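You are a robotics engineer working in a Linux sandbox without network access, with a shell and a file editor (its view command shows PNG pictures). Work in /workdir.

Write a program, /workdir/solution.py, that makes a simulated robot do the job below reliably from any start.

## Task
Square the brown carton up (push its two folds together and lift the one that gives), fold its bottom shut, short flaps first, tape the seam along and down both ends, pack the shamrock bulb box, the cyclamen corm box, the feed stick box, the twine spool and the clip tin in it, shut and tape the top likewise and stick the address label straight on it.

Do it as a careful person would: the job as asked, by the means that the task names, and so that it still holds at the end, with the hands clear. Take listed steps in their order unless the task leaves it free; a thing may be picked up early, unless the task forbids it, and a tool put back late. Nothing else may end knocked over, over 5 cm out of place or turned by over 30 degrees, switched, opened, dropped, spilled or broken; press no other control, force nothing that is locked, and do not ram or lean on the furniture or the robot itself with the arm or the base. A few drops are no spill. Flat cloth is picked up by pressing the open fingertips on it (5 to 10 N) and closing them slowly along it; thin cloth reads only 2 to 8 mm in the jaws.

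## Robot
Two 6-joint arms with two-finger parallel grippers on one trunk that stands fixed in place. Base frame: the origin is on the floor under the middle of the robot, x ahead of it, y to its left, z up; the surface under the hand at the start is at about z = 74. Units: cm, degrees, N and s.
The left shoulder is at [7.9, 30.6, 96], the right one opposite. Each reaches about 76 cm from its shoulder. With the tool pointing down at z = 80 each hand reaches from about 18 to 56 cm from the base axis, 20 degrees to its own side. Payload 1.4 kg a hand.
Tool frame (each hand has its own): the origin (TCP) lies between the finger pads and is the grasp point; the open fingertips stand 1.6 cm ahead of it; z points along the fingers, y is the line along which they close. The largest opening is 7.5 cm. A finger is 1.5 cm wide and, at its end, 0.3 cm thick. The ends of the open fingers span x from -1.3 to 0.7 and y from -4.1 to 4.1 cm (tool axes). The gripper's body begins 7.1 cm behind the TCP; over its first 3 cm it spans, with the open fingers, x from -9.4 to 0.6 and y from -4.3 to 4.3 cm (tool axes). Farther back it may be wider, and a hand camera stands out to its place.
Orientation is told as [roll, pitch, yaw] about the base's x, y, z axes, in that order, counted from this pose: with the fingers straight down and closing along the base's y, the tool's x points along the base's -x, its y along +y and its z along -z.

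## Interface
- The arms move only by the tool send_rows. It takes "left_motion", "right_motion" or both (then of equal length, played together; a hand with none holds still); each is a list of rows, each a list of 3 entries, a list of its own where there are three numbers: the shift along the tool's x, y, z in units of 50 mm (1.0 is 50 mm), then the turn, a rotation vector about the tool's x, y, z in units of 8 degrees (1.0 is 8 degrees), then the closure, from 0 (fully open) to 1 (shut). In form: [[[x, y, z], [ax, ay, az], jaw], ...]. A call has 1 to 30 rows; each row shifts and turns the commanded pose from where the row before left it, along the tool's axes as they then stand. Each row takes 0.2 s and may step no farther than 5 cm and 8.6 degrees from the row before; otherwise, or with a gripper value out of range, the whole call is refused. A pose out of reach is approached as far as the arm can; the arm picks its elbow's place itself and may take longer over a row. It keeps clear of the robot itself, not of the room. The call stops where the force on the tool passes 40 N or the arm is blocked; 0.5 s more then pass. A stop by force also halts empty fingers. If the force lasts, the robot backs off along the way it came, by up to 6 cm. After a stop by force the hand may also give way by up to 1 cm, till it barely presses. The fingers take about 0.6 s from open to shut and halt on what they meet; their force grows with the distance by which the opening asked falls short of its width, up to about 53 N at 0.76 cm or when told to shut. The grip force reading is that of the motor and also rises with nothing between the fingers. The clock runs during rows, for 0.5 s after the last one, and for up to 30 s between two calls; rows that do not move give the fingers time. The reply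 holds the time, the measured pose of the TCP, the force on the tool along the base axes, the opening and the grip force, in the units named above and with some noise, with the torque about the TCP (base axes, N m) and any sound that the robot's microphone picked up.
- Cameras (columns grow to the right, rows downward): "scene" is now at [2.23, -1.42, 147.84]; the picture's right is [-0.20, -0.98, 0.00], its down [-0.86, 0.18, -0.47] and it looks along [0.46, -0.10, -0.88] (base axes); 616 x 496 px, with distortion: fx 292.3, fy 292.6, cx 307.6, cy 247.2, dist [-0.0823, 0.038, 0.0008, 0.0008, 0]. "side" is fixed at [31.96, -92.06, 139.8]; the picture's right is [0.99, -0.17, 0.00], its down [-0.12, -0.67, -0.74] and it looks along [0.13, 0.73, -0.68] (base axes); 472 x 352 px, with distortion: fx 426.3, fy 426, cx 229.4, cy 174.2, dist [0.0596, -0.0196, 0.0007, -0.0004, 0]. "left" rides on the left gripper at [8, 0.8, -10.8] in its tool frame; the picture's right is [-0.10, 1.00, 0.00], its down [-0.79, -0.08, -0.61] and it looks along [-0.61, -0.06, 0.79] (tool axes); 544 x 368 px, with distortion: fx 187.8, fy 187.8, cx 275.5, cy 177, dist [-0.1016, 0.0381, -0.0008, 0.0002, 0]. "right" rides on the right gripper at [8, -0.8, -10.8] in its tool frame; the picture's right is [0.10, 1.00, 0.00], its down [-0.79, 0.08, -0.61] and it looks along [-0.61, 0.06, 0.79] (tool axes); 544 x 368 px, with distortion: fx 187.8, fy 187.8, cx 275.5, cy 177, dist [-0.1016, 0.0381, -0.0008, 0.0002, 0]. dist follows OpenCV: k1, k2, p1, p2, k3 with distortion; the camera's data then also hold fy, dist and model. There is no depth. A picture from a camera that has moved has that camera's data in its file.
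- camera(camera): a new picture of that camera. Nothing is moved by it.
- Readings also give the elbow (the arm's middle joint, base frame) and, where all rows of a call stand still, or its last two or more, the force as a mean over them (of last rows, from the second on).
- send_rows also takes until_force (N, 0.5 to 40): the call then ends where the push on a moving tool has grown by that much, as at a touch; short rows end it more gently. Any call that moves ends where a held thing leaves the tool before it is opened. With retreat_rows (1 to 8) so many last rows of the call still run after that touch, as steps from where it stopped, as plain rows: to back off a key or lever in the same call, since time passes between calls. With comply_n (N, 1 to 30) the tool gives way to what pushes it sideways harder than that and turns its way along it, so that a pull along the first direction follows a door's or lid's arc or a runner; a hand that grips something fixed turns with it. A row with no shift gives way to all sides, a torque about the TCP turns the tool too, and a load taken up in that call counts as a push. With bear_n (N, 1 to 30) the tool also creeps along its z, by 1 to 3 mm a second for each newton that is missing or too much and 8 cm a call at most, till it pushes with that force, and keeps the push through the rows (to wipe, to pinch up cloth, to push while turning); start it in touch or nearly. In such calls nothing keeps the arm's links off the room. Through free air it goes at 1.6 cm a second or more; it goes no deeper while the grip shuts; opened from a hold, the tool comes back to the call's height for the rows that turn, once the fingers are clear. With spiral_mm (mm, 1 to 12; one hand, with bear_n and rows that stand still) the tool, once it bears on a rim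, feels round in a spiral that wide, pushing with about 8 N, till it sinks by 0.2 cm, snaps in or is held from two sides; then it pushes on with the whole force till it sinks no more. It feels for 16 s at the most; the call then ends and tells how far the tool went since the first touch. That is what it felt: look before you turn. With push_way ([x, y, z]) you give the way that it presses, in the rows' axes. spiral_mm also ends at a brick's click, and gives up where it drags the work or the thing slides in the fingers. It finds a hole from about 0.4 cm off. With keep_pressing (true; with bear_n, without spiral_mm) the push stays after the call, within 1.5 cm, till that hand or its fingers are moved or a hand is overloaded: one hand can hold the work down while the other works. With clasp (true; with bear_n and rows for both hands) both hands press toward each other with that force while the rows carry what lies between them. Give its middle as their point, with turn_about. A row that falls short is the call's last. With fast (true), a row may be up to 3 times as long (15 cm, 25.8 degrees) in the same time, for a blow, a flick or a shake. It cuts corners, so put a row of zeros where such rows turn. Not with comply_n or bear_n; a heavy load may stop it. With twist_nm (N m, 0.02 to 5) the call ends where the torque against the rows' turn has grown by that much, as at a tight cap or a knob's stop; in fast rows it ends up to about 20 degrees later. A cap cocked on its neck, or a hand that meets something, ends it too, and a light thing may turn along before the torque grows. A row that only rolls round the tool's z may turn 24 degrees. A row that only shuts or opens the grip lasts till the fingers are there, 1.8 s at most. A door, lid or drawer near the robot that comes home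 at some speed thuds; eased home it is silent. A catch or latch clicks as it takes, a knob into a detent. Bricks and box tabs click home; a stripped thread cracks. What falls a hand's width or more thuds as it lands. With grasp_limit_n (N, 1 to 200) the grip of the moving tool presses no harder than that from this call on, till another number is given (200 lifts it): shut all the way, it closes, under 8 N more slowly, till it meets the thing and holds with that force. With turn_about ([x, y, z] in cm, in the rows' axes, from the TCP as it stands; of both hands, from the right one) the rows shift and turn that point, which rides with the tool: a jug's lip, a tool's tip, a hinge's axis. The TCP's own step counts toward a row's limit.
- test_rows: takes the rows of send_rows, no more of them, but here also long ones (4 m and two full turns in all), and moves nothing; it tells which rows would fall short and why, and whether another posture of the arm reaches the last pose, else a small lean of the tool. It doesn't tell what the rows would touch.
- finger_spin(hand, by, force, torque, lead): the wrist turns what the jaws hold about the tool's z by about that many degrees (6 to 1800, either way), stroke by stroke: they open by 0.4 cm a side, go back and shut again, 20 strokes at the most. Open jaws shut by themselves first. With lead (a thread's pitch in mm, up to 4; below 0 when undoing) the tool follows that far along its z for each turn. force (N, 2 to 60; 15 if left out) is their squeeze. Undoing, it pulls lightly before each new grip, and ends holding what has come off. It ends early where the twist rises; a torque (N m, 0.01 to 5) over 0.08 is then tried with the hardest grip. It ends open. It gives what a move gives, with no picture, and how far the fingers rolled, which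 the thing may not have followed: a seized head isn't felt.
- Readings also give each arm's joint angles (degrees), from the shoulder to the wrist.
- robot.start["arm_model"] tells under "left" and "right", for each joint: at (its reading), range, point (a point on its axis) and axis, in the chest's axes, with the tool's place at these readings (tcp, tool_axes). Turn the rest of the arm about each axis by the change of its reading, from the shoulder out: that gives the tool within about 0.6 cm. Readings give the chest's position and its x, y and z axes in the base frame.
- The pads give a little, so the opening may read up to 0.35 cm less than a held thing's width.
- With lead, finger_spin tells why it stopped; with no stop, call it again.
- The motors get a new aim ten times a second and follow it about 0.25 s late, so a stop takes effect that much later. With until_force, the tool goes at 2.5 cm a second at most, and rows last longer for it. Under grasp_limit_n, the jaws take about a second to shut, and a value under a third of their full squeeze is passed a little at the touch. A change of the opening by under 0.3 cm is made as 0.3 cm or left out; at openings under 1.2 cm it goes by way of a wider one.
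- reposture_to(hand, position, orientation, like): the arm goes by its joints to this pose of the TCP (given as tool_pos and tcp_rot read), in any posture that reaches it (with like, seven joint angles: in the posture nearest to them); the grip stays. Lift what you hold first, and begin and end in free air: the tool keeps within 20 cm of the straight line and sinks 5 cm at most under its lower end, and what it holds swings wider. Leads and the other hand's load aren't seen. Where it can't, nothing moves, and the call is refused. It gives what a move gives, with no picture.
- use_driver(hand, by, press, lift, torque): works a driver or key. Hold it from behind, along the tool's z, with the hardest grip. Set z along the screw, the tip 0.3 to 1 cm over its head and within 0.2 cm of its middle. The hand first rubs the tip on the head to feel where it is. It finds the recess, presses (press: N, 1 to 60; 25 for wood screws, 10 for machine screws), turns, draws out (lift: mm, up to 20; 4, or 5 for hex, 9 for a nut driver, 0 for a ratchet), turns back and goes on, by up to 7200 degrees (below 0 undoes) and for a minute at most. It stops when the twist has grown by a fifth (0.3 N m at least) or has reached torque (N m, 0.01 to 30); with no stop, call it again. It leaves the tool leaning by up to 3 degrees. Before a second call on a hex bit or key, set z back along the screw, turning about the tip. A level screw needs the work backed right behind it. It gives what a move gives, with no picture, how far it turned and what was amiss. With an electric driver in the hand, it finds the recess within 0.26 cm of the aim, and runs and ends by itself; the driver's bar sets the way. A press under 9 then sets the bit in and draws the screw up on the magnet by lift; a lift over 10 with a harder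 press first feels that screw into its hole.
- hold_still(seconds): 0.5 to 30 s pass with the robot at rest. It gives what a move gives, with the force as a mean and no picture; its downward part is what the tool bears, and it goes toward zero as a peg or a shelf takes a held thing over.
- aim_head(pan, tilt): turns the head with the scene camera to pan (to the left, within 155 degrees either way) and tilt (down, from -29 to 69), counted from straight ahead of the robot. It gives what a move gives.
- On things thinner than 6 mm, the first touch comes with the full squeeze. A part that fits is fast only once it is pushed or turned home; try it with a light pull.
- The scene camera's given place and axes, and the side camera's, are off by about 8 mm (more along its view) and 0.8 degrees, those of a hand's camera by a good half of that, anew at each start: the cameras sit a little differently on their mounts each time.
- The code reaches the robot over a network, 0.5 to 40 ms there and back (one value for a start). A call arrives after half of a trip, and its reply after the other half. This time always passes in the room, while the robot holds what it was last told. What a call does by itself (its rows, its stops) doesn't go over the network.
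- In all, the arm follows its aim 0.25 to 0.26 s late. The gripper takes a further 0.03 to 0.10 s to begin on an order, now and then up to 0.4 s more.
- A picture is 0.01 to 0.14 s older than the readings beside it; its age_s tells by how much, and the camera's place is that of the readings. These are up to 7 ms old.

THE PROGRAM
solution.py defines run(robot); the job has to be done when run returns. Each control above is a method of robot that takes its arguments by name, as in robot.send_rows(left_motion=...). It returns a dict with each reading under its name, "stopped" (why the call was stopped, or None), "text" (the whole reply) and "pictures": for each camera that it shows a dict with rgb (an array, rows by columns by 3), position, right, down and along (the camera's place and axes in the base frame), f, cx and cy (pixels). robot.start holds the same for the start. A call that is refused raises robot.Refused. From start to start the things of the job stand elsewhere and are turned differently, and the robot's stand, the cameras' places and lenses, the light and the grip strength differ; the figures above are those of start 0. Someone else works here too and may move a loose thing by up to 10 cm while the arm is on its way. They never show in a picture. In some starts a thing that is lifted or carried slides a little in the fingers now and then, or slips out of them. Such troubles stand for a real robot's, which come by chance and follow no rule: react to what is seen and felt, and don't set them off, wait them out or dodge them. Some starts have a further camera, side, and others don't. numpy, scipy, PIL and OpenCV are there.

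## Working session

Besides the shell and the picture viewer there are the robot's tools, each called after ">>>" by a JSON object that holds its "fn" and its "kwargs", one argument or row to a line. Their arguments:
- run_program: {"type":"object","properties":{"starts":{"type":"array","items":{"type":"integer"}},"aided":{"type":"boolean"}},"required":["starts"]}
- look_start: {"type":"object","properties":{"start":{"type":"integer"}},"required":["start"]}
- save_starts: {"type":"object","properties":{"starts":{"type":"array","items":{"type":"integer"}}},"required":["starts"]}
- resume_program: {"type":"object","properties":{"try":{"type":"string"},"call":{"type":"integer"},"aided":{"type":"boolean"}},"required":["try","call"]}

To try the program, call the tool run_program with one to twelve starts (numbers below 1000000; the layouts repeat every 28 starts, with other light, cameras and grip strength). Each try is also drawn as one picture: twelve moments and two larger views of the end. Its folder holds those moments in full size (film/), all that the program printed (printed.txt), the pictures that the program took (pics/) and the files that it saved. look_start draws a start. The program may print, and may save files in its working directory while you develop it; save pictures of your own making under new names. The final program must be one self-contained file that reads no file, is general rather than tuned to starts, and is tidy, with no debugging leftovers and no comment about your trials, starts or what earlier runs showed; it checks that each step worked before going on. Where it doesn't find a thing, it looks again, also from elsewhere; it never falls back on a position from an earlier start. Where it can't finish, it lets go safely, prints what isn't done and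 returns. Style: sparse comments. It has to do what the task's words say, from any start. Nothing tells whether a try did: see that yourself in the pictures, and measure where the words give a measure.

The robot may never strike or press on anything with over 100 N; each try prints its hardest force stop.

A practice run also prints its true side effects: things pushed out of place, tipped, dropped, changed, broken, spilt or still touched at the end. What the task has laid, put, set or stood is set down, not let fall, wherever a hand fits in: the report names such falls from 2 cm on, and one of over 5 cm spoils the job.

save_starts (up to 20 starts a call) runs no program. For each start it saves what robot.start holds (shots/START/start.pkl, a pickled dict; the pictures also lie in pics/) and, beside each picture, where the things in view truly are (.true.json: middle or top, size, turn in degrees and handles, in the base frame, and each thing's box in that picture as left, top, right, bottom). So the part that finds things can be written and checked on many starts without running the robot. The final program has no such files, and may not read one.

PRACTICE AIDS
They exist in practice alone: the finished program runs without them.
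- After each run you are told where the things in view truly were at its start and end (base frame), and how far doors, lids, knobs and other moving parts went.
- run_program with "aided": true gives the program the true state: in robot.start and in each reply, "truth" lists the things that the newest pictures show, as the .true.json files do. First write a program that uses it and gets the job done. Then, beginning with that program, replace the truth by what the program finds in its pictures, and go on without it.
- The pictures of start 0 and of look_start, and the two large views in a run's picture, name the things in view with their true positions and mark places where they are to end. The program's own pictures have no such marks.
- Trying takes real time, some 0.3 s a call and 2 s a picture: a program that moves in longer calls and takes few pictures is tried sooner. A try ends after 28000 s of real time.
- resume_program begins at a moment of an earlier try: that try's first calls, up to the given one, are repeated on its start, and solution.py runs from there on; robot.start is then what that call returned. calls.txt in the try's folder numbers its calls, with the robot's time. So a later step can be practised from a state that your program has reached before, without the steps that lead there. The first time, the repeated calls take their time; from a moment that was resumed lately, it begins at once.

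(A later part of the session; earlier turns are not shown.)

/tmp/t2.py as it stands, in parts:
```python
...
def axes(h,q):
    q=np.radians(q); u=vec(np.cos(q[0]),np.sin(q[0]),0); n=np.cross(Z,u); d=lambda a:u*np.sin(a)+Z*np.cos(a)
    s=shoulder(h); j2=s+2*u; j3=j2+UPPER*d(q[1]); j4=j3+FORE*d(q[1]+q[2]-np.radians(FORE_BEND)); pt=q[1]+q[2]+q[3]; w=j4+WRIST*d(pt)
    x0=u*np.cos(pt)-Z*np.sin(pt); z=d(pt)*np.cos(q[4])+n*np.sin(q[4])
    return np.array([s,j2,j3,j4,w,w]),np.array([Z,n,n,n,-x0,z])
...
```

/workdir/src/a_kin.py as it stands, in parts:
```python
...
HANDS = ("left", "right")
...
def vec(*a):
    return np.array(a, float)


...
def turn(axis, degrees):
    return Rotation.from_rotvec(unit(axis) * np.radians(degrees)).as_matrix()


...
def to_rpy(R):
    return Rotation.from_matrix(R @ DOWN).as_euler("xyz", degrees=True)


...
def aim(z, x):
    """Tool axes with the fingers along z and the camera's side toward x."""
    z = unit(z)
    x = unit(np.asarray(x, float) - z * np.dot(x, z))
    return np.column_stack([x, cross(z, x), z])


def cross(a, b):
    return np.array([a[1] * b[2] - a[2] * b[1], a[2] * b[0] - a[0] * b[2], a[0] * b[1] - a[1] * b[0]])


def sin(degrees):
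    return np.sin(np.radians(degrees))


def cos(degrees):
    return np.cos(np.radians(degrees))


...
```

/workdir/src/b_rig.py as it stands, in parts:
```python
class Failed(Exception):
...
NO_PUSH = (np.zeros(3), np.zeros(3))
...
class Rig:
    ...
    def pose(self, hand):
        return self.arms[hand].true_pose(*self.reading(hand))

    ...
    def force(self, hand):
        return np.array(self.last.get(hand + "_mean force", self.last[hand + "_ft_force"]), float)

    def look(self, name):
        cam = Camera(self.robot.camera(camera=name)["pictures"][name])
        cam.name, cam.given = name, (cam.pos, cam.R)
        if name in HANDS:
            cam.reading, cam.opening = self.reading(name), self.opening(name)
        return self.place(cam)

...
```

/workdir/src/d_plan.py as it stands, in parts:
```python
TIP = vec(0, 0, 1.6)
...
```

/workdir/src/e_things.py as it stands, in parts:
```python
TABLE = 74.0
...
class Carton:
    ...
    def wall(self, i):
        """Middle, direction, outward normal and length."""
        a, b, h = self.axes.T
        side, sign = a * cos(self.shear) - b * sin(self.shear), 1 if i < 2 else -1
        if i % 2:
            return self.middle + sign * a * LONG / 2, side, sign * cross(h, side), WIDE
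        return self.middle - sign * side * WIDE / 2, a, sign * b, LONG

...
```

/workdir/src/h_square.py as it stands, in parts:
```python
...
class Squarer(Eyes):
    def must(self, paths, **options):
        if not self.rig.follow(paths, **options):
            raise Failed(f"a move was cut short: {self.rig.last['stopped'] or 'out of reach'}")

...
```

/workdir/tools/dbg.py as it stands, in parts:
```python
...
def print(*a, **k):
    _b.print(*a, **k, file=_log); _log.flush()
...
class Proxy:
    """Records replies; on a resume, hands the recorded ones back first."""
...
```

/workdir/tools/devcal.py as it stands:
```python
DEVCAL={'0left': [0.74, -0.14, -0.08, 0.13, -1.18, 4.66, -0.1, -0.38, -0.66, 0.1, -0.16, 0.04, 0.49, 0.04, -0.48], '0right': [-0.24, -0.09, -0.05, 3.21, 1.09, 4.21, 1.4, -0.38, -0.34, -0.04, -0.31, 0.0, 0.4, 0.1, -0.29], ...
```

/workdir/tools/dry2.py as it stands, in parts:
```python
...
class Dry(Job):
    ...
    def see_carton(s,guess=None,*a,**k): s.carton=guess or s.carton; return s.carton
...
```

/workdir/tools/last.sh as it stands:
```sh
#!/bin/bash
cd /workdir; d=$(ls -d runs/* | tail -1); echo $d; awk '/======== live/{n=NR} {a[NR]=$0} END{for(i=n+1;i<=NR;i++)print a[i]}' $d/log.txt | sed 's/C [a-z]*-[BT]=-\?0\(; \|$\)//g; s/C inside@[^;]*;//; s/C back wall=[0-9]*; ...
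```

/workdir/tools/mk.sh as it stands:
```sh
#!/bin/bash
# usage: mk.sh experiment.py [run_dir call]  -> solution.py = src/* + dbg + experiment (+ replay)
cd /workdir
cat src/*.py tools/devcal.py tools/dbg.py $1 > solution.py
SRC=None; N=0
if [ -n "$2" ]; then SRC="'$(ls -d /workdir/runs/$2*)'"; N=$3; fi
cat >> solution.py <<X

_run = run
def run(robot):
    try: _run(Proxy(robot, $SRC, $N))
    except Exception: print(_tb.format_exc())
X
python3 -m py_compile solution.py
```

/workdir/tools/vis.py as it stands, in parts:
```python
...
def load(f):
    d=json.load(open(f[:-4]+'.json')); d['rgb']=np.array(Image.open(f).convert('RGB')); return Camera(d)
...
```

```bash
cd /workdir; sed -n 6,75p old/src6/g_square.py | cut -c1-220; for r in 010 011 012 013 014 015; do echo "== $r"; awk '/======== live/{n=NR} {a[NR]=$0} END{for(i=n+1;i<=NR;i++)print a[i]}' runs/${r}_start4/log.txt | sed 's/C [a-z]*-[BT]=-\?[01]\(; \|$\)//g; s/C inside@[^;]*;//' | cut -c1-200 | head -24; done
```

```text
def spun(z, x, angles=(0, -50, 50, -100, 100)):
    return [aim(z, turn(z, a) @ x) for a in angles]


class Hands:
    def __init__(self, rig, room):
        self.rig, self.room = rig, room

    def must(self, paths, **options):
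        if not self.rig.follow(paths, **options):
            raise Failed(f"a move was cut short: {self.rig.last['stopped'] or 'out of reach'}")

    def square(self, flat, shift):
        """Pushes the folds together, lifts the right one and folds the tube well past square, so that it stays open."""
        rig, room = self.rig, self.room
        ex, ey = flat.axes[:, 0], flat.axes[:, 2]
        foot = flat.wall(0)[0] * vec(1, 1, 0) + Z * TABLE
        line = foot - ey * 3

        def way(angle):
            return ex * cos(angle) + Z * sin(angle)

        # angle, share of the shift, push along the wall and across it, the right hand's lean
        steps = [(2.4, 0, 17, 0, 10), (9, 0, 17, 2, 10), (15, 0, 15, 3.5, 10), (26, 0, 12, 3.5, 10), (36, 0, 9, 3, 10),
                 (47, 0.1, 8, 3, 7), (60, 0.5, 7, 3, 0), (75, 1, 8, 3, -10), (90, 1, 10, 3, -23),
                 (105, 1, 10, 2.5, -35), (120, 1, 7, 2.5, -42), (138, 1, 4, 2.5, -46)]
        scenes = [lying_carton(foot + ex * shift * s[1], ex, s[0]).panels() for s in steps]
        tips = [line + ex * (12.1 + shift * s) + way(a) * 17.2 + Z * 0.6 for a, s, *_ in steps]
        axes = [aim(-way(90 - s[4]) + ey * 0.15, -ey) for s in steps]
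        flank = vec(0, -0.8 * np.sign(axes[0][:, 1] @ ex), 0.4)
        right = room.stroke("right", tips, [axes], scenes, point=flank, stiff=(6, 0.7, 6), other=())
        report(room,'right',right)
        right = pressed(right, 1, [way(a + 90) * across - way(a) * along for a, _, along, across, _ in steps], flank)
        tips = [line + ex * (shift * s - 12.6) + Z * (0.6 * (a > 40) + 0.1) for a, s, *_ in steps[:9]]
        leans = [(turn(Z, a) @ ex, sign) for a, sign in ((0, 1), (0, -1), (25, -1), (50, -1), (65, -1))]
        choices = [aim(d * sin(33) - Z * cos(33), cross(Z, d) * sign) for d, sign in leans]
        left = room.stroke("left", tips[:3], choices, scenes, stiff=(20, 20, 20), wanted=1.5, other=())
        report(room,'left',left)
        left += room.stroke("left", tips[3:], [left[-1][1]], scenes[3:], after=left[-1][1], other=())
        report(room,'left',left)
        left = pressed(left, 1, [(ex * cos(a) - Z * 0.35) * n if a < 40 else ex * 6 for a, _, n, *_ in steps[:9]])

        for hand, path, out in (("left", left, -ex), ("right", right, ex)):
            room.travel(hand, path[0][0] + out * 1.5 + Z * 9, *path[0][1:3], extra=scenes[0])
        self.must({"left": [(left[0][0] - ex * 1.3 + Z,), (left[0][0] - ex * 1.3, None, None, (-Z * 3, TIP))],
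                   "right": [(right[0][0] + ex * 1.5 + Z,), (right[0][0] + ex * 1.5, None, None, (-Z, TIP))]}, step=1.5)
        self.must({"left": [(*left[0][:3], (ex * 5 - Z * 4, TIP))], "right": [(*right[0][:3], (-ex * 3 - Z, flank))]}, step=0.3)
        show(rig,'touch')
        self.must({"left": [(None, None, None, (ex * n - Z * 6, TIP)) for n in (7, 9, 12, 15, 17)],
                   "right": [(None, None, None, (-ex * n, flank)) for n in (6, 9, 12, 15, 17)]})
        self.must({"left": left[1:5], "right": right[1:5]}, step=0.6)
        show(rig,'36'); rig.look('scene'); c=true_carton(lying_carton(foot,ex,36))
        if c.shear<15: raise Failed('plank')
        self.must({"left": left[5:], "right": right[5:9]}, step=0.7)
        show(rig,'90'); rig.look('scene'); c=true_carton(c)
        p, R = left[-1][:2]
        self.must({"left": [(p - ex * 2 + Z, R, 1, NO_PUSH), (p - ex * 5 + Z * 10,), (p - ex * 18 + Z * 18 - ey * 6,)]})
        self.must({"right": right[9:]}, step=0.6)
        rig.wait(2)
        show(rig,'over',['right']); rig.look('scene'); true_carton(c)
        p, R = right[8][:2]
        self.must({"right": right[10:7:-1] + [(p, R, 1, NO_PUSH)]}, step=0.8)
        self.must({"right": [(p + way(30) * 5,), (p + way(30) * 9 + Z * 3,)]}, step=0.6)
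        return lying_carton(foot + ex * shift, ex, 88)

    def clasp_poses(self, states, spot):
        """Two left fingertips and the shut right ones on the end walls, at the same spot of each."""
        room = self.room
== 010
66.25401593109804 52.6056355892872
#3 down l p[49.3  7.7 77.9] e[ 0.2 -0.   2.7] rpy[-28. -14.   7.] er[-0.4 -0.4 -0.1] F[-6.1  4.4 13.4] m65 o0.0
#3 down r p[ 49.2 -37.5  75.7] e[0.1 0.1 0.5] rpy[ 25. -14.  -6.] er[-0.2 -0.4  0.2] F[ 1.4 -2.4  4.6] m51 o0.0
#4 in l p[49.3  7.3 77.9] e[0.2 1.6 2.7] rpy[-27. -13.   9.] er[0.6 0.6 2.1] F[-9.8  7.5 15.7] m66 o0.0
#4 in r p[ 49.4 -36.1  75.7] e[ 0.3 -0.9  0.3] rpy[ 23. -15.  -6.] er[-1.6 -0.8 -0.4] F[-1.7 -1.   1.4] m55 o0.0
     T: C@[49.5, -6.4, 74.2] y-90.0 t0;  C left wall=2; C back wall=178; 
#7 a10 l p[49.3  7.3 77.9] e[0.2 1.6 2.7] rpy[-27. -13.   9.] er[0.6 0.6 2.1] F[-9.9  9.8 14.2] m66 o0.0
#7 a10 r p[ 48.9 -35.3  77.3] e[-0.2 -0.4 -0.6] rpy[ 24. -14.  -6.] er[-1.1  0.4  0. ] F[-2.4  0.7 -0.5] m52 o0.0
     T: C@[49.5, -5.7, 74.2] y-91.0 t0;  C left wall=2; C back wall=178; 
#10 a25 l p[49.3  7.3 77.9] e[0.2 1.6 2.7] rpy[-27. -13.   9.] er[0.6 0.6 2.1] F[-10.8   9.2  13.9] m66 o0.0
#10 a25 r p[ 48.8 -33.9  81.2] e[-0.2 -0.2 -0.6] rpy[ 24. -13.  -6.] er[-0.7  0.6  0.1] F[-1.4  0.5 -1.6] m46 o0.0
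     T: C@[49.5, -5.7, 74.2] y-91.0 t0;  C left wall=2; C back wall=178; 
#13 a45 l p[49.3  7.3 77.9] e[0.2 1.6 2.7] rpy[-27. -13.   9.] er[0.6 0.6 2.1] F[-9.4  8.5 13.2] m66 o0.0
#13 a45 r p[ 49.  -30.5  86. ] e[-0.1 -0.  -0.4] rpy[ 25. -14.  -6.] er[-0.   0.3  0.2] F[ 3.9 -0.6  0.1] m41 o0.0
     T: C@[49.5, -5.7, 74.2] y-91.0 t0;  C left wall=2; C right wall=2; C back wall=178; 
#16 a70 l p[49.3  7.3 77.9] e[0.2 1.6 2.7] rpy[-27. -13.   9.] er[0.7 0.6 2.1] F[-8.9  8.8 14.2] m66 o0.0
#16 a70 r p[ 48.9 -24.7  89.7] e[-0.1 -0.1 -0.5] rpy[ 25. -13.  -6.] er[0.4 0.4 0.3] F[-1.9  0.2 -0.7] m39 o0.0
     T: C@[49.5, -5.7, 74.2] y-91.0 t0;  C left wall=2; C back wall=178; C right wall=2; 
#19 a90 l p[49.3  7.3 77.9] e[0.2 1.6 2.7] rpy[-27. -13.   9.] er[0.7 0.6 2.1] F[-8.7  7.7 13. ] m66 o0.0
#19 a90 r p[ 48.7 -19.3  90.6] e[-0.3 -0.1 -0.5] rpy[ 25. -13.  -6.] er[0.3 1.1 0.4] F[0.  0.4 0.5] m40 o0.0
     T: C@[49.5, -5.7, 74.2] y-91.0 t0;  C left wall=2; C back wall=178; C right wall=2
#22 a110 l p[49.3  7.3 77.9] e[0.2 1.6 2.7] rpy[-27. -13.   9.] er[0.7 0.6 2.1] F[-9.2  6.8 12.5] m66 o0.0
#22 a110 r p[ 48.9 -13.8  90.5] e[-0.2 -0.1  0.3] rpy[ 25. -14.  -6.] er[ 0.1  0.2 -0.1] F[ 4.4 -0.5  0. ] m44 o0.0
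     T: C@[49.5, -5.7, 74.2] y-91.0 t0;  C left wall=2; C back wall=178; C right wall=2
== 011
#3 down l p[46.1  7.3 75.5] e[ 0.  -0.2  0.4] rpy[-12. -20. -13.] er[-0.4 -0.2 -0.1] F[-0.3  1.1  4.2] m72 o0.0
#3 down r p[ 46.3 -37.7  75.7] e[ 0.  -0.   0.5] rpy[ 24. -10.  -4.] er[-0.4 -0.2 -0.1] F[ 2.4 -1.5  2.3] m47 o0.0
#4 in l p[46.1  6.  75.6] e[0.1 1.6 0.5] rpy[-10. -19. -12.] er[2.3 0.4 0.9] F[-1.5  4.1  3.4] m68 o0.0
#4 in r p[ 46.5 -35.9  75.7] e[ 0.3 -1.7  0.3] rpy[ 22. -11.  -5.] er[-2.4 -0.9 -0.8] F[ 0.6 -5.3  2.3] m51 o0.0
     T: C left wall=2; C back wall=178
#7 a10 l p[46.1  6.  75.6] e[0.1 1.6 0.5] rpy[-10. -19. -12.] er[2.3 0.4 0.9] F[-1.9  5.7  3.9] m68 o0.0
#7 a10 r p[ 46.4 -35.8  77.1] e[ 0.2 -1.8 -0.6] rpy[ 21. -11.  -4.] er[-3.3 -1.  -0.5] F[ 1.9 -5.  -1.9] m50 o0.0
     T: C left wall=2; C back wall=178
#10 a25 l p[46.1  6.  75.6] e[0.1 1.6 0.5] rpy[-10. -19. -12.] er[2.3 0.4 0.9] F[-2.9  4.5  4. ] m68 o0.0
#10 a25 r p[ 46.7 -35.4  80.8] e[ 0.4 -2.7 -0.7] rpy[ 20. -11.  -4.] er[-4.8 -1.6 -0.8] F[ 3.5 -5.8 -2.3] m45 o0.0
     T: C left wall=2; C back wall=178
#13 a45 l p[46.1  6.  75.6] e[0.1 1.6 0.5] rpy[-10. -19. -12.] er[2.3 0.4 0.9] F[-1.7  4.3  3.6] m68 o0.0
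#13 a45 r p[ 47.3 -34.4  85.2] e[ 1.1 -4.6 -0.5] rpy[ 16. -13.  -4.] er[-8.6 -2.8 -1.8] F[ 0.4 -8.8  1.5] m41 o0.0
     T: C left wall=2; C back wall=178
#16 a60 l p[46.2  6.  75.6] e[0.1 1.6 0.5] rpy[-10. -19. -12.] er[2.4 0.4 1. ] F[-2.8  5.8  4.8] m68 o0.0
#16 a60 r p[ 48.1 -33.4  87.9] e[ 1.9 -6.7 -0.2] rpy[ 12. -15.  -5.] er[-12.5  -4.9  -3.2] F[  0.3 -13.1   3.1] m40 o0.0
     T: C left wall=2; C back wall=178
     T: C left wall=2; C right wall=2
     T: C left wall=2; C right wall=2
== 012
#3 down l p[47.2  7.2 75.6] e[0.1 0.  0.4] rpy[-12. -20. -13.] er[-0.3 -0.3 -0.3] F[-2.8  2.6  4.8] m69 o0.0
#3 down r p[ 47.5 -37.9  76.9] e[0.1 0.1 0.9] rpy[39. -4. -3.] er[-0.2 -0.2 -0. ] F[-1.3  0.3  3.5] m21 o0.0
#4 in l p[47.1  6.6 75.6] e[0.1 0.6 0.4] rpy[-12. -20. -12.] er[ 0.5 -0.   0.3] F[-0.6  1.7  1.7] m67 o0.0
#4 in r p[ 47.4 -36.5  76.3] e[-0.  -0.   0.2] rpy[39. -4. -3.] er[ 0.5 -0.3  0.1] F[ 0.8 -1.6  1.3] m24 o0.0
     T: C left wall=2; C back wall=178
#6 F5 l p[47.1  6.  75.7] e[0.  0.1 0.5] rpy[-12. -20. -12.] er[-0.3  0.   0. ] F[1.4 6.1 4.2] m67 o0.0
#6 F5 r p[ 47.3 -36.2  76.5] e[-0.1  0.3  0.4] rpy[40. -3. -3.] er[ 1.2  0.  -0. ] F[ 0.1 -5.   1.2] m24 o0.0
     T: C left wall=2; C back wall=178
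#8 F10 l p[47.   5.9 75.7] e[-0.1 -0.1  0.5] rpy[-13. -20. -12.] er[-0.4  0.1 -0. ] F[-2.1 11.7  6.1] m67 o0.0
#8 F10 r p[ 47.2 -36.   76.7] e[-0.1  0.5  0.6] rpy[40. -3. -3.] er[ 1.4  0.1 -0.1] F[  2.6 -11.4   1. ] m24 o0.0
     T: C left wall=3; C back wall=177
#10 F15 l p[47.   5.6 75.7] e[-0.1 -0.3  0.5] rpy[-13. -20. -12.] er[-0.7  0.  -0.1] F[-3.2 16.6  8.4] m67 o0.0
#10 F15 r p[ 47.3 -35.8  76.8] e[-0.1  0.7  0.7] rpy[40. -3. -3.] er[ 1.7  0.4 -0.1] F[  0.4 -14.6   0.4] m23 o0.0
     T: C left wall=4; C back wall=176
#12 F20 l p[46.9  5.5 75.7] e[-0.1 -0.5  0.6] rpy[-13. -20. -12.] er[-0.9  0.   0.1] F[-2.8 21.4  8.6] m67 o0.0
#12 F20 r p[ 47.3 -35.6  76.8] e[-0.1  0.9  0.8] rpy[41. -3. -3.] er[ 1.9  0.3 -0.1] F[  1.7 -19.9   1. ] m23 o0.0
     T: C left wall=4; C back wall=176
#14 F25 l p[46.9  5.3 75.7] e[-0.2 -0.7  0.6] rpy[-13. -20. -12.] er[-1.2  0.1 -0.1] F[-4.3 26.5 12.3] m67 o0.0
#14 F25 r p[ 47.2 -35.5  76.8] e[-0.2  1.   0.8] rpy[41. -3. -3.] er[ 2.1  0.3 -0. ] F[ -1.5 -23.6   0.4] m24 o0.0
     T: C left wall=4; C back wall=176
#16 F30 l p[46.9  5.1 75.7] e[-0.2 -0.8  0.6] rpy[-14. -20. -12.] er[-1.5  0.1 -0.1] F[-4.1 31.  14.6] m67 o0.0
#16 F30 r p[ 47.2 -35.3  76.9] e[-0.2  1.2  0.8] rpy[41. -3. -3.] er[ 2.3  0.4 -0. ] F[ -2.3 -27.8   1.2] m24 o0.0
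     T: C left wall=4; C back wall=176
== 013
     T: C left wall=4; C back wall=176
#12 a8 l p[47.   5.7 75.7] e[-0.1 -0.3  0.5] rpy[-13. -20. -12.] er[-0.7  0.  -0.1] F[-2.3 15.6  8.6] m67 o0.0
#12 a8 r p[ 47.  -35.8  77.5] e[-0.3  0.6 -0.1] rpy[40. -3. -3.] er[ 1.7  0.6 -0.1] F[ -0.5 -14.7  -0.6] m22 o0.0
     T: C left wall=6; C back wall=174
#14 a14 l p[47.1  5.9 75.7] e[-0.  -0.1  0.5] rpy[-13. -20. -12.] er[-0.5  0.3  0.1] F[1.4 8.4 5.1] m67 o0.0
#14 a14 r p[ 46.8 -35.7  79.3] e[-0.6  0.3 -0.1] rpy[40. -2. -3.] er[ 1.7  1.5 -0.4] F[ -2.  -10.   -1.3] m19 o0.0
     T: C left wall=9; C back wall=171
#16 a25 l p[47.1  6.  75.7] e[0.  0.1 0.5] rpy[-12. -20. -12.] er[-0.2  0.2  0.4] F[3.4 2.8 4.1] m67 o0.0
#16 a25 r p[ 47.2 -35.5  81.9] e[-0.1 -0.6 -0.5] rpy[38. -3. -3.] er[-1.   0.1  0.1] F[-1.9 -5.  -1. ] m19 o0.0
     T: C left wall=9; C back wall=171
#18 a45 l p[47.1  6.2 75.6] e[0.1 0.3 0.5] rpy[-12. -20. -12.] er[0.1 0.1 0.6] F[-1.3  2.9  4.1] m67 o0.0
#18 a45 r p[ 47.9 -34.4  86.5] e[ 0.6 -2.8 -0.8] rpy[34. -6. -3.] er[-4.7 -2.2 -0.4] F[ 1.4 -9.2  0.6] m18 o0.0
     T: C left wall=9; C back wall=171
#20 a60 l p[47.1  6.2 75.7] e[0.1 0.3 0.5] rpy[-12. -20. -12.] er[-0.   0.2  0.6] F[-1.3  2.   2.8] m67 o0.0
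#20 a60 r p[ 47.7 -28.8  89.9] e[ 0.3 -0.8 -0.1] rpy[38. -4. -3.] er[-1.2 -0.9 -0. ] F[ 1.2 -3.   2.2] m17 o0.0
     T: C left wall=56; C back wall=124
     T: C left wall=10; C back wall=170
     T: C left wall=10; C back wall=170
     T: C left wall=10
== 014
#23 relean l p[47.5  4.8 77.3] e[ 1.4 -1.7  2.5] rpy[-46. -18.   6.] er[-2.1 -7.6 -4.9] F[-0.9 -1.3  7.6] m49 o0.0
#23 relean r p[ 47.6 -28.7  90.9] e[ 0.2 -0.7  1. ] rpy[39. -5. -3.] er[ 0.3 -1.4 -0.6] F[-0.7 -5.1  5.2] m16 o0.0
     T: C left wall=71; C right wall=71; C back wall=109
#25 a90 l p[47.5  4.7 77.4] e[ 1.4 -1.8  2.6] rpy[-47. -17.   7.] er[-2.7 -6.9 -4.2] F[-1.3 -0.8  6.7] m49 o0.0
#25 a90 r p[ 47.6 -19.4  92.7] e[0.2 0.1 1.4] rpy[40. -4. -3.] er[ 1.5 -0.7 -0.5] F[ 1.3 -0.4  4.4] m26 o0.0
     T: C left wall=104; C right wall=104; C back wall=76
#28 back r p[ 47.3 -36.6  82.5] e[-0.1 -2.6  0.5] rpy[34. -5. -3.] er[-4.4 -0.9 -0.6] F[-5.  -3.5  4. ] m21 o0.0
     T: C left wall=32; C right wall=32; C back wall=148
     T: C left wall=32; C right wall=32; C back wall=148
#33 a115 l p[47.4  4.7 77.6] e[ 1.3 -1.8  2.8] rpy[-47. -16.   7.] er[-3.5 -5.9 -3.5] F[-3.2 -0.2  7.5] m48 o0.0
#33 a115 r p[ 47.3 -13.4  90.3] e[-0.1 -0.7  0.5] rpy[38. -4. -3.] er[-0.4 -0.1 -0.3] F[-2.  -1.7  1.1] m36 o0.0
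     T: C left wall=134; C right wall=134; C back wall=46
#36 back r p[ 47.1 -33.8  82.5] e[-0.2  0.2  0.5] rpy[39. -3. -3.] er[-0.2  0.5 -0.2] F[-6.4  2.6  1.5] m20 o0.0
     T: C left wall=25; C right wall=25; C back wall=155
     T: C left wall=25; C right wall=25; C back wall=155
== 015
     T: C left wall=135; C right wall=135; C back wall=45
100
     T: C left wall=114; C right wall=114; C back wall=66
85
     T: C left wall=100; C right wall=100; C back wall=80
70
     T: C left wall=86; C right wall=86; C back wall=94
55
     T: C left wall=70; C right wall=70; C back wall=110
40
     T: C left wall=42; C right wall=42; C back wall=138
25
     T: C left wall=27; C right wall=27; C back wall=153
10
     T: C left wall=14; C right wall=14; C back wall=166
     T: C left wall=26; C right wall=26
```

```bash
cd /workdir; grep -l "touch l" runs/*/log.txt; for f in $(grep -l "touch l" runs/*/log.txt); do echo == $f; grep -A7 "touch l" $f | cut -c1-170 | head -8; done 2>/dev/null | head -70; grep -n "plank" -r exp/*.py | head; python3 tools/zoom.py scene 48,-15,76 26 2 2 500
```

```text
runs/033_start4/log.txt
runs/034_start4/log.txt
runs/035_start4/log.txt
runs/036_start4/log.txt
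runs/055_start4/log.txt
== runs/033_start4/log.txt
#5 touch l p[46.5  5.7 75.6] e[-0.7 -0.8  0. ] rpy[  19.   -4. -137.] er[-1.5  1.2 -0.9] F[-2.   4.4  3.3] m16 o0.0
#5 touch r p[ 47.5 -36.1  75.7] e[0.1 0.5 0.1] rpy[  7. -10.  -2.] er[ 0.9 -0.   0.4] F[-1.1 -2.1  2. ] m53 o0.0
#7 36 l p[46.6  6.  75.7] e[-0.5 -0.5  0.1] rpy[  19.   -3. -137.] er[-1.  1. -1.] F[-0.7  7.2  4.6] m15 o0.0
#7 36 r p[ 47.8 -34.5  84.2] e[ 0.3 -1.1 -0.7] rpy[  8. -10.  -1.] er[-2.3 -0.7  0.2] F[ -0.4 -10.9   1.6] m38 o0.0
     carton [ 49.7 -14.4  78.8] moved[0.2 0.8 4.4] turned[-12.   0.   1.] shear 2 flaps [[0, 0, 0, 0], [0, 0, 0, 0]] (9 parts, res 0.3)
Traceback (most recent call last):
  File "solution.py", line 770, in run
    try: _run(Proxy(robot, None, 0))
== runs/034_start4/log.txt
#5 touch l p[44.7  6.1 75.2] e[-1.1 -0.6 -0.2] rpy[-32.   1.  48.] er[-0.6  1.6 -1.7] F[-2.8  4.2  4.9] m45 o0.0
#5 touch r p[ 46.4 -36.2  75.7] e[-0.   0.5  0.1] rpy[  7. -14.  -2.] er[0.9 0.3 0.3] F[-2.  -1.3  2. ] m61 o0.0
#7 36 l p[45.1  6.1 75.4] e[-0.8 -0.4 -0.1] rpy[-26.  -1.  50.] er[-1.3  1.7 -1.2] F[-0.2  8.5  2.9] m43 o0.0
#7 36 r p[ 46.3 -33.1  84.5] e[-0.1  0.3 -0.5] rpy[ 11. -10.  -1.] er[0.4 0.5 0.5] F[-2.4 -7.5  1.9] m39 o0.0
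     carton [ 49.5 -13.5  79. ] moved[-0.   1.7  4.5] turned[0. 0. 1.] shear 33 flaps [[0, 0, 0, 0], [0, 0, 0, 0]] (9 parts, res 0.2)
#9 90 l p[45.4 -0.8 75.6] e[-0.4  0.6 -0.5] rpy[-29.  -2.  51.] er[ 1.   1.  -0.3] F[-1.   7.8  1.2] m35 o0.0
#9 90 r p[ 46.4 -27.7  92.2] e[-0.1 -0.5 -0.2] rpy[-23.  -8.   4.] er[-0.6  0.4  0. ] F[ 0.5 -4.6  8.1] m19 o0.0
     carton [ 49.7 -14.5  82.9] moved[ 0.2 -1.   3.9] turned[ 0. -0. -0.] shear 83 flaps [[0, 0, 0, 7], [0, 0, 0, 0]] (9 parts, res 0.1)
== runs/035_start4/log.txt
#5 touch l p[44.7  6.1 75.2] e[-1.1 -0.6 -0.2] rpy[-32.   1.  48.] er[-0.6  1.6 -1.7] F[-2.8  4.2  4.9] m45 o0.0
#5 touch r p[ 46.4 -36.2  75.7] e[-0.   0.5  0.1] rpy[  7. -14.  -2.] er[0.9 0.3 0.3] F[-2.  -1.3  2. ] m61 o0.0
#7 36 l p[45.1  6.1 75.4] e[-0.8 -0.4 -0.1] rpy[-26.  -1.  50.] er[-1.3  1.7 -1.2] F[-0.2  8.5  2.9] m43 o0.0
#7 36 r p[ 46.3 -33.1  84.5] e[-0.1  0.3 -0.5] rpy[ 11. -10.  -1.] er[0.4 0.5 0.5] F[-2.4 -7.5  1.9] m39 o0.0
     carton [ 49.5 -13.5  79. ] moved[-0.   1.7  4.5] turned[0. 0. 1.] shear 33 flaps [[0, 0, 0, 0], [0, 0, 0, 0]] (9 parts, res 0.2)
#9 90 l p[45.4 -0.8 75.6] e[-0.4  0.6 -0.5] rpy[-29.  -2.  51.] er[ 1.   1.  -0.3] F[-1.   7.8  1.2] m35 o0.0
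#9 90 r p[ 46.4 -27.7  92.2] e[-0.1 -0.5 -0.2] rpy[-23.  -8.   4.] er[-0.6  0.4  0. ] F[ 0.5 -4.6  8.1] m19 o0.0
     carton [ 49.7 -14.5  82.9] moved[ 0.2 -1.   3.9] turned[ 0. -0. -0.] shear 83 flaps [[0, 0, 0, 7], [0, 0, 0, 0]] (9 parts, res 0.1)
== runs/036_start4/log.txt
#71 touch l p[ 33.8 -14.5 101.1] e[-0.4 -0.1  0.5] rpy[  60.   -0. -141.] er[-0.7 -0.3 -0.4] F[-1.3  1.7 -0.7] m36 o0.0
#71 touch r p[ 53.4 -12.8 101.1] e[0.5 0.1 0.1] rpy[-18. -36. 105.] er[ 0.8 -1.2  0.2] F[9.2 1.6 3.9] m17 o0.0
     carton [ 43.8 -13.8  87.6] moved[-0.3 -0.1  0. ] turned[-0.  0. -1.] shear 88 flaps [[0, 84, 2, 84], [1, 0, 0, 0]] (9 parts, res 0.1)
#73 45 l p[ 36.3 -14.7  97.9] e[-2.9 -1.5 -0.9] rpy[  57.   -3. -146.] er[ 0.4  3.5 -5.8] F[-9.2 -1.1  2.1] m32 o0.0
#73 45 r p[ 50.3 -13.6 100.1] e[2.3 0.4 0.8] rpy[-22. -35. 108.] er[ 1.2 -5.8  0.4] F[11.5  2.8  4.9] m31 o0.0
     carton [ 44.9 -13.5  87.6] moved[1.1 0.3 0. ] turned[-0. -0. -5.] shear 90 flaps [[13, 85, 28, 84], [0, 0, 2, 0]] (11 parts, res 0.1)
#75 90 l p[ 40.  -11.8  90.9] e[-1.6  0.9 -3.1] rpy[  52.   -1. -139.] er[ 4.6  4.4 -1.2] F[ 0.3 -0.6  0.5] m33 o0.0
#75 90 r p[ 45.4 -14.9  93.6] e[-0.2 -0.3 -0.9] rpy[-13. -34. 102.] er[-1.   1.5 -0.2] F[2.2 0.7 1.9] m37 o0.0
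== runs/055_start4/log.txt
#385 touch l p[ 37.5 -19.5  91. ] e[0.  0.2 0.2] rpy[  65.   -0. -152.] er[-0.3  0.1  0.6] F[-0.3 -0.3  0.4] m27 o0.03
#385 touch r p[ 25. -55. 100.] e[ 0.  0. -0.] rpy[ -0. -25. -30.] er[-0.3 -0.2  0.3] F[ 1.2 -0.1  0. ] m32 o5.57
     (array([ 1.11, -4.1 ,  3.  ]), -153.0, 35, [84.4, 90.6])
     carton [ 43.  -20.7  79.2] moved[-0.  0. -0.] turned[0. 0. 0.] shear 90 flaps [[90, 90, 90, 90], [90, 90, 90, 90]] (7 parts, res 0.0)
#388 20 l p[ 36.9 -18.5  88.7] e[0.  0.1 0.1] rpy[  65.   -0. -152.] er[-0.2  0.1  0.6] F[-0.1  0.3  1.3] m27 o0.03
#388 20 r p[ 25. -55. 100.] e[ 0.  0. -0.] rpy[ -0. -25. -30.] er[-0.3 -0.2  0.3] F[-0.8  0.7 -0.3] m32 o5.57
     (array([ 0.39, -4.18,  1.9 ]), -153.0, 21, [84.4, 88.4])
     carton [ 43.  -20.7  79.2] moved[-0.  0. -0.] turned[0. 0. 0.] shear 90 flaps [[90, 90, 90, 90], [90, 90, 90, 90]] (7 parts, res 0.0)
```

```bash
cd /workdir; cat > /tmp/t.py <<'E'
import pickle
f=open('runs/058_start4/rec.pkl','rb'); R=[]
try:
    while 1: R.append(pickle.load(f))
except EOFError: pass
seen={}
for n in (0,47,60):
    for t in R[n][2].get('truth',[]):
        if 'wall' in t['name'] or t['name']=='brown carton': seen[t['name']]=t
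for t in seen.values(): print({k:v for k,v in t.items() if k not in('box',)})
print([ (n,list(R[n][2]['pictures'])) for n in (61,62,63)])
for t in R[65][2]['truth']:
    if 'wall' in t['name'] or t['name']=='brown carton': print({k:v for k,v in t.items() if k in('name','centre','pivot','now','tilt')})
E
python3 /tmp/t.py; ls runs/058*; ls runs/012*
```

```text
{'name': 'brown carton', 'centre': [49.5, -6.5, 74.2], 'size': [24.0, 10.1, 0.4], 'yaw': -90.0, 'tilt': 0, 'foot_top_z': [74.0, 74.3]}
{'name': 'brown carton left wall', 'centre': [49.5, -3.0, 74.9], 'moves': 'turns', 'axis': [-1.0, 0.0, 0.0], 'pivot': [49.5, -11.5, 75.0], 'now': 2.0, 'shut_open': [90.0, 0.0]}
{'name': 'brown carton back wall', 'centre': [49.5, -23.5, 75.2], 'moves': 'turns', 'axis': [-1.0, 0.0, 0.0], 'pivot': [49.5, -35.5, 75.0], 'now': 178.0, 'shut_open': [90.0, 0.0]}
{'name': 'brown carton right wall', 'centre': [49.5, -27.0, 74.5], 'moves': 'turns', 'axis': [-1.0, 0.0, 0.0], 'pivot': [49.5, -18.5, 74.3], 'now': 2.0, 'shut_open': [90.0, 0.0]}
[(61, []), (62, []), (63, [])]
{'name': 'brown carton', 'centre': [50.0, -5.9, 76.7], 'tilt': 12}
{'name': 'brown carton right wall', 'centre': [49.8, -25.9, 81.3], 'pivot': [49.9, -17.6, 79.4], 'now': 2.0}
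{'name': 'brown carton left wall', 'centre': [50.0, -2.3, 76.6], 'pivot': [49.9, -10.6, 78.6], 'now': 2.0}
{'name': 'brown carton back wall', 'centre': [49.8, -22.3, 81.3], 'pivot': [49.7, -34.1, 83.6], 'now': 178.0}
calls.txt
film
film.png
log.txt
pics
printed.txt
rec.pkl
solution.py
state0.pkl
state47.pkl
calls.txt
film
film.png
log.txt
pics
printed.txt
rec.pkl
solution.py
```

```bash
cd /workdir; cat exp/job.py > exp/x1.py; cat >> exp/x1.py <<'E'
def _state(rig):
    rig.look('scene'); th=[t['now'] for t in Proxy.me.newest['truth'] if t['name'].endswith(('left wall','right wall'))]; z=[t['centre'][2] for t in Proxy.me.newest['truth'] if t['name']=='brown carton']
    return th[:1],z
def _open(self,starts,left,right,states):
    rig=self.rig
    for ll,rl,rz in ((33,10,0),(33,38,.6),(45,10,0),(45,38,.6),(24,10,0)):
        flat=self.see_carton(); ex,ey=flat.axes[:,0],flat.axes[:,2]; line=flat.wall(0)[0]*vec(1,1,0)+Z*TABLE-ey*3
        RL=aim(ex*sin(ll)-Z*cos(ll),starts['left'][1][:,0]); RR=aim(-ex*sin(rl)-Z*cos(rl)+ey*.15,-ey)
        pl=line-ex*12.3+Z*.1-RL@TIP; pr=line+ex*(29.6 if rl>20 else 29.7)+Z*(rz+.1)-RR@TIP
        self.must({'left':[(pl-ex*1.3+Z*4,RL,1,NO_PUSH),(pl-ex*1.3+Z,),(pl-ex*1.3,RL,1,(-Z*3,TIP))],'right':[(pr+ex*1.5+Z*4,RR,1,NO_PUSH),(pr+ex*1.5+Z,),(pr+ex*1.5,RR,1,(-Z*(1 if rz==0 else 0),TIP))]},step=1.5)
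        self.must({'left':[(pl,RL,1,(ex*5-Z*4,TIP))],'right':[(pr,RR,1,(-ex*3-Z*(rz==0),TIP))]},step=.3)
        self.must({'left':[(pl,RL,1,(ex*8-Z*5,TIP))],'right':[(pr,RR,1,(-ex*8,TIP))]})
        self.must({'right':[(pr+Z*.8,RR,1,(-ex*8+Z*2,TIP)),()]},step=.3)
        for F in (8,12,16,20,24,28):
            self.must({'left':[(pl,RL,1,(ex*F-Z*6,TIP)),()],'right':[(pr+Z*.8,RR,1,(-ex*F+Z*2,TIP)),()]})
            s=_state(rig); print('CONF',ll,rl,rz,'F',F,s,'tips z',[(rig.pose(h)[0]+rig.pose(h)[1]@TIP)[2].round(2) for h in HANDS],'F',[rig.force(h).round(0).tolist() for h in HANDS])
        self.must({'left':[(pl,RL,1,(ex*F-Z*3,TIP)) for F in (20,14,8,3)]+[(pl-ex*1.5+Z*4,RL,1,NO_PUSH)],'right':[(pr,RR,1,(-ex*F,TIP)) for F in (20,14,8,3)]+[(pr+ex*1.5+Z*4,RR,1,NO_PUSH)]},step=1)
        print('CONF released',_state(rig))
        q=line+ex*24+Z*1.2-RR@TIP
        self.must({'right':[(q+Z*3,),(q,RR,1,(-Z*6,TIP)),(),(q+Z*3,RR,1,NO_PUSH),(pr+ex*1.5+Z*4,)]},step=1.5)
        print('CONF flattened',_state(rig))
    raise Failed('end')
Squarer.open_tube=_open
E
tools/mk.sh exp/x1.py 058 60
```

```text
(no output)
```

>>> {"fn": "resume_program", "kwargs": {
  "try": "058_start4",
  "call": 60,
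  "aided": true
}}

```text
start 4: the program ran to its end; ended at 150 s after 3 calls; force stops 0; side effects: none; picture: runs/059_start4/film.png
truly, at the start (base frame, cm): brown carton middle [49.5, -6.5, 74.2], turned -90.0 degrees; shamrock bulb box middle [50.2, 33.1, 76.0], turned 86.0 degrees; brown carton inside top [45.0, -6.5, 82.8], turned -90.0 degrees; cyclamen corm box middle [58.4, 27.0, 76.0], turned 121.0 degrees; feed stick box middle [41.2, 25.3, 75.2], turned 130.0 degrees; twine spool middle [69.4, 27.5, 75.9], turned 145.0 degrees; clip tin middle [39.6, 13.8, 75.5], turned -174.0 degrees; address label middle [59.0, 14.0, 81.5], turned -90.0 degrees; brown carton front bottom flap middle [40.1, -6.5, 74.2], turned to 0.0 degrees (shut 90.0, open 0.0); brown carton left bottom flap middle [40.5, -3.0, 74.9], turned to 0.0 degrees (shut 90.0, open 0.0); brown carton back bottom flap middle [40.1, -23.5, 75.2], turned to 0.0 degrees (shut 90.0, open 0.0); brown carton left wall middle [49.5, -3.0, 74.9], turned to 2.0 degrees (shut 90.0, open 0.0); brown carton right bottom flap middle [40.5, -27.0, 74.5], turned to -0.0 degrees (shut 90.0, open 0.0); brown carton back wall middle [49.5, -23.5, 75.2], turned to 178.0 degrees (shut 90.0, open 0.0); spider plantlet middle [49.9, 73.3, 79.8], turned 90.0 degrees; brown carton right wall middle [49.5, -27.0, 74.5], turned to 2.0 degrees (shut 90.0, open 0.0)
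truly, at the end (base frame, cm): brown carton middle [49.7, -5.7, 74.2], turned -91.0 degrees; shamrock bulb box middle [50.2, 33.1, 76.0], turned 86.0 degrees; brown carton inside top [45.2, -5.7, 82.8], turned -91.0 degrees; cyclamen corm box middle [58.4, 27.0, 76.0], turned 121.0 degrees; feed stick box middle [41.2, 25.3, 75.2], turned 130.0 degrees; twine spool middle [69.4, 27.5, 75.9], turned 145.0 degrees; clip tin middle [33.7, 18.6, 75.5], turned 6.0 degrees; address label middle [59.0, 14.0, 81.5], turned -90.0 degrees; brown carton right wall middle [49.5, -26.3, 74.5], turned to 2.0 degrees (shut 90.0, open 0.0); brown carton right bottom flap middle [40.5, -26.1, 74.5], turned to -0.0 degrees (shut 90.0, open 0.0); brown carton left wall middle [49.7, -2.2, 74.9], turned to 2.0 degrees (shut 90.0, open 0.0); brown carton left bottom flap middle [40.8, -2.1, 74.9], turned to 0.0 degrees (shut 90.0, open 0.0); brown carton back wall middle [49.5, -22.7, 75.2], turned to 178.0 degrees (shut 90.0, open 0.0); brown carton back bottom flap middle [40.1, -22.6, 75.2], turned to 0.0 degrees (shut 90.0, open 0.0); red tape gun middle [50.4, -49.1, 76.9], turned 10.0 degrees; brown carton right top flap middle [58.5, -26.3, 74.5], turned to -0.0 degrees (shut 90.0, open 0.0)
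truly, parts that move: brown carton front bottom flap turns from 90 (shut) to 0 (open) degrees: 0 at the start, 0 to 0 on the way, 0 at the end; brown carton left bottom flap turns from 90 (shut) to 0 (open) degrees: 0 at the start, 0 to 0 on the way, 0 at the end; brown carton back bottom flap turns from 90 (shut) to 0 (open) degrees: 0 at the start, 0 to 0 on the way, 0 at the end; brown carton left wall turns from 90 (shut) to 0 (open) degrees: 2 at the start, 2 to 2 on the way, 2 at the end; brown carton right bottom flap turns from 90 (shut) to 0 (open) degrees: -0 at the start, -0 to -0 on the way, -0 at the end; brown carton back wall turns from 90 (shut) to 0 (open) degrees: 178 at the start, 178 to 178 on the way, 178 at the end; brown carton right wall turns from 90 (shut) to 0 (open) degrees: 2 at the start, 2 to 2 on the way, 2 at the end; brown carton left top flap turns from 90 (shut) to 0 (open) degrees: 0 at the start, 0 to 0 on the way, 0 at the end
```

```bash
cd /workdir; tools/last.sh | grep "CONF\|>>\|Error\|Failed\|!!" | cut -c1-200 | sed 's/np.float64//g'
```

```text
     >> #63 stopped in row 5 (left hand): the arm was blocked (hand on something outside); the commanded pose is now the measured one stopped in row 5 (left hand): the arm was blocked (hand on somethi
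    raise Failed(f"a move was cut short: {self.rig.last['stopped'] or 'out of reach'}")
<run_path>.Failed: a move was cut short: stopped in row 5 (left hand): the arm was blocked (hand on something outside); the commanded pose is now the measured one
```

```bash
cd /workdir; tools/last.sh | head -5 | cut -c1-250; grep -h "blocked" runs/0*/log.txt | cut -c1-150 | sort | uniq -c | sort -rn | head
```

```text
runs/059_start4
#60 SEE square<open_up carton [ 49.6 -15.4  74.5] way -90.0 shear 2
     carton [ 49.5 -15.   74.7] moved[-0.1  0.4  0.2] turned[ 0.  0. -0.] shear 2 flaps [[0, 0, 0, 0], [0, 0, 0, 0]] (8 parts, res 0.2)
#61 SEE square<open_up carton [ 49.7 -15.3  74.5] way -90.0 shear 2
     carton [ 49.5 -15.   74.7] moved[-0.2  0.3  0.2] turned[ 0. -0.  0.] shear 2 flaps [[0, 0, 0, 0], [0, 0, 0, 0]] (8 parts, res 0.2)
      1 <run_path>.Failed: a move was cut short: stopped in row 5 (left hand): the arm was blocked (hand on something outside); the commanded pose is now the 
      1 <run_path>.Failed: a move was cut short: stopped in row 21 (left hand): the arm was blocked (hand on something outside); the commanded pose is now the
      1      >> stopped in row 3 (right hand): the arm was blocked; the commanded pose is now the measured one right hand out of reach, approached as far as t
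      1      >> #63 stopped in row 5 (left hand): the arm was blocked (hand on something outside); the commanded pose is now the measured one stopped in row 5
```

```bash
cd /workdir; tools/last.sh | sed -n 6,12p | cut -c1-330; grep -h -B3 -A3 "row 21 (left hand): the arm was blocked" runs/0*/log.txt | cut -c1-200 | head; cat > /tmp/t.py <<'E'
import pickle,glob,sys
f=open(sorted(glob.glob('runs/*'))[-1]+'/rec.pkl','rb'); R=[]
try:
    while 1: R.append(pickle.load(f))
except EOFError: pass
import numpy as np
for n in sys.argv[1:]:
    r=R[int(n)]
    for k,v in r[1].items(): print(k, np.round([x[0]+x[1]+[x[2]] for x in v],2) if 'motion' in k else v)
    print(r[2]['text'])
E
python3 /tmp/t.py 63
```

```text
#62 148s square<open_up | l p[46.7  8.  78.5] e[0.1 0.2 3.1] a0 F[-14.   3.  21.] o0.0 | r p[ 46.3 -38.2  75.6] e[-0.1 -0.1 -0. ] a0 F[-0.  0.  0.] o0.0
     >> #63 stopped in row 5 (left hand): the arm was blocked (hand on something outside); the commanded pose is now the measured one stopped in row 5 (left hand): the arm was blocked (hand on something outside); the commanded pose is now the measured one
#63 150s square<open_up | l p[46.6  7.6 79.1] e[-0.   1.   3.7] a3 F[ 3. -1. -0.] o0.0 | r p[ 46.1 -35.7  75.5] e[-0.3  0.9 -0.2] a2 F[-1.  0.  0.] o0.0
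Traceback (most recent call last):
  File "solution.py", line 2030, in run
    try: _run(Proxy(robot, '/workdir/runs/058_start4', 60))
         ~~~~^^^^^^^^^^^^^^^^^^^^^^^^^^^^^^^^^^^^^^^^^^^^^^
  File "solution.py", line 553, in must
    raise Failed(f"a move was cut short: {self.rig.last['stopped'] or 'out of reach'}")
<run_path>.Failed: a move was cut short: stopped in row 21 (left hand): the arm was blocked (hand on something outside); the commanded pose is now the measured one

left_motion [[ 0.1  -0.04  0.05  0.02  0.07  0.03  1.  ]
 [ 0.1  -0.04  0.05  0.02  0.07  0.04  1.  ]
 [ 0.1  -0.04  0.05  0.02  0.07  0.04  1.  ]
 [ 0.1  -0.04  0.05  0.02  0.07  0.04  1.  ]
 [ 0.1  -0.04  0.05  0.02  0.07  0.04  1.  ]]
right_motion [[ 0.01  0.12  0.02 -0.08  0.02  0.    1.  ]
 [ 0.01  0.12  0.02 -0.08  0.02  0.    1.  ]
 [ 0.01  0.12  0.02 -0.08  0.02  0.    1.  ]
 [ 0.01  0.12  0.02 -0.08  0.02  0.    1.  ]
 [ 0.01  0.12  0.02 -0.08  0.02  0.    1.  ]]
clock: 150.4
left_tool_pos: [46.67, 7.7, 79.77]
left_tcp_rot: [-17.2, 31.3, 58.0]
left_ft_force: [2.8, -0.7, -0.4]
left_torque: [-0.04, 0.09, 0.01]
left_opening: 0.0
left_gripper_force: 18.3
left_joint angles: [12.5, 50.1, 0.0, 88.9, 33.1, 55.5, 77.8]
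left_elbow: [27.69, 25.17, 112.88]
right_tool_pos: [46.18, -35.12, 75.57]
right_tcp_rot: [11.8, -7.0, -0.2]
right_ft_force: [-0.7, 0.3, 0.0]
right_torque: [-0.02, 0.02, -0.03]
right_opening: 0.0
right_gripper_force: 44.8
right_joint angles: [-11.3, 48.5, 0.0, 88.6, 38.4, 77.1, -11.4]
right_elbow: [27.31, -34.32, 113.51]
left joints allow a turn about the tool's z of: [200.0, -40.0]
right joints allow a turn about the tool's z of: [130.0, -110.0]
chest position: [-0.01, -0.01, 96.0]
chest axes: [[1.0, -0.0001, 0.0], [0.0001, 1.0, 0.0], [0.0, 0.0, 1.0]]
head pan, tilt: [-15.0, 52.0]
stops so far: 1
stopped in row 5 (left hand): the arm was blocked (hand on something outside); the commanded pose is now the measured one
```

```bash
cd /workdir; python3 - <<'E'
s=open('exp/x1.py').read()
s=s.replace("RL=aim(ex*sin(ll)-Z*cos(ll),starts['left'][1][:,0]);","R0=starts['left'][1]; RL=turn(cross(R0[:,2],Z),ll-33)@R0; print('CONF',to_rpy(RL),RL[:,2],RL[:,0]);")
s=s.replace("(45,10,0),(45,38,.6),(24,10,0)","(43,10,0),(43,38,.6),(33,25,.6)")
open('exp/x1.py','w').write(s)
E
tools/mk.sh exp/x1.py 058 60
```

```text
(no output)
```

>>> {"fn": "resume_program", "kwargs": {
  "try": "058_start4",
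  "call": 60,
  "aided": true
}}

```text
start 4: the program ran to its end; ended at 186 s after 45 calls; force stops 1, the hardest at 40 N; side effects: none; picture: runs/060_start4/film.png
truly, at the start (base frame, cm): brown carton middle [49.5, -6.5, 74.2], turned -90.0 degrees; shamrock bulb box middle [50.2, 33.1, 76.0], turned 86.0 degrees; brown carton inside top [45.0, -6.5, 82.8], turned -90.0 degrees; cyclamen corm box middle [58.4, 27.0, 76.0], turned 121.0 degrees; feed stick box middle [41.2, 25.3, 75.2], turned 130.0 degrees; twine spool middle [69.4, 27.5, 75.9], turned 145.0 degrees; clip tin middle [39.6, 13.8, 75.5], turned -174.0 degrees; address label middle [59.0, 14.0, 81.5], turned -90.0 degrees; brown carton front bottom flap middle [40.1, -6.5, 74.2], turned to 0.0 degrees (shut 90.0, open 0.0); brown carton left bottom flap middle [40.5, -3.0, 74.9], turned to 0.0 degrees (shut 90.0, open 0.0); brown carton back bottom flap middle [40.1, -23.5, 75.2], turned to 0.0 degrees (shut 90.0, open 0.0); brown carton left wall middle [49.5, -3.0, 74.9], turned to 2.0 degrees (shut 90.0, open 0.0); brown carton right bottom flap middle [40.5, -27.0, 74.5], turned to -0.0 degrees (shut 90.0, open 0.0); brown carton back wall middle [49.5, -23.5, 75.2], turned to 178.0 degrees (shut 90.0, open 0.0); spider plantlet middle [49.9, 73.3, 79.8], turned 90.0 degrees; brown carton right wall middle [49.5, -27.0, 74.5], turned to 2.0 degrees (shut 90.0, open 0.0)
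truly, at the end (base frame, cm): shamrock bulb box middle [50.2, 33.1, 76.0], turned 86.0 degrees; brown carton inside top [44.1, -11.6, 82.8], turned -82.0 degrees; cyclamen corm box middle [58.4, 27.0, 76.0], turned 121.0 degrees; feed stick box middle [41.2, 25.3, 75.2], turned 130.0 degrees; twine spool middle [69.4, 27.5, 75.9], turned 145.0 degrees; clip tin middle [33.7, 18.6, 75.5], turned 6.0 degrees; address label middle [59.0, 14.0, 81.5], turned -90.0 degrees; red tape gun middle [50.5, -50.3, 76.9], turned 6.0 degrees; brown carton left wall middle [48.0, -7.4, 74.9], turned to 2.0 degrees (shut 90.0, open 0.0); brown carton left bottom flap middle [39.1, -8.8, 74.9], turned to 0.0 degrees (shut 90.0, open 0.0); brown carton right bottom flap middle [42.6, -32.5, 74.5], turned to 0.0 degrees (shut 90.0, open 0.0); brown carton back wall middle [51.0, -27.7, 75.2], turned to 178.0 degrees (shut 90.0, open 0.0); brown carton back bottom flap middle [41.7, -29.1, 75.1], turned to 0.4 degrees (shut 90.0, open 0.0); brown carton front bottom flap middle [39.2, -12.3, 74.2], turned to 0.2 degrees (shut 90.0, open 0.0); brown carton right top flap middle [60.4, -29.9, 74.5], turned to -0.0 degrees (shut 90.0, open 0.0); brown carton left top flap middle [56.9, -6.1, 74.9], turned to 0.1 degrees (shut 90.0, open 0.0)
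truly, parts that move: brown carton front bottom flap turns from 90 (shut) to 0 (open) degrees: 0 at the start, 0 to 0.2 on the way, 0.2 at the end; brown carton left bottom flap turns from 90 (shut) to 0 (open) degrees: 0 at the start, 0 to 0.1 on the way, 0 at the end; brown carton back bottom flap turns from 90 (shut) to 0 (open) degrees: 0 at the start, 0 to 0.4 on the way, 0.4 at the end; brown carton left wall turns from 90 (shut) to 0 (open) degrees: 2 at the start, 2 to 2 on the way, 2 at the end; brown carton right bottom flap turns from 90 (shut) to 0 (open) degrees: -0 at the start, -0 to -0 on the way, 0 at the end; brown carton back wall turns from 90 (shut) to 0 (open) degrees: 178 at the start, 178 to 178 on the way, 178 at the end; brown carton right wall turns from 90 (shut) to 0 (open) degrees: 2 at the start, 2 to 2 on the way, 2 at the end; brown carton right top flap turns from 90 (shut) to 0 (open) degrees: -0 at the start, -0 to -0 on the way, -0 at the end
```

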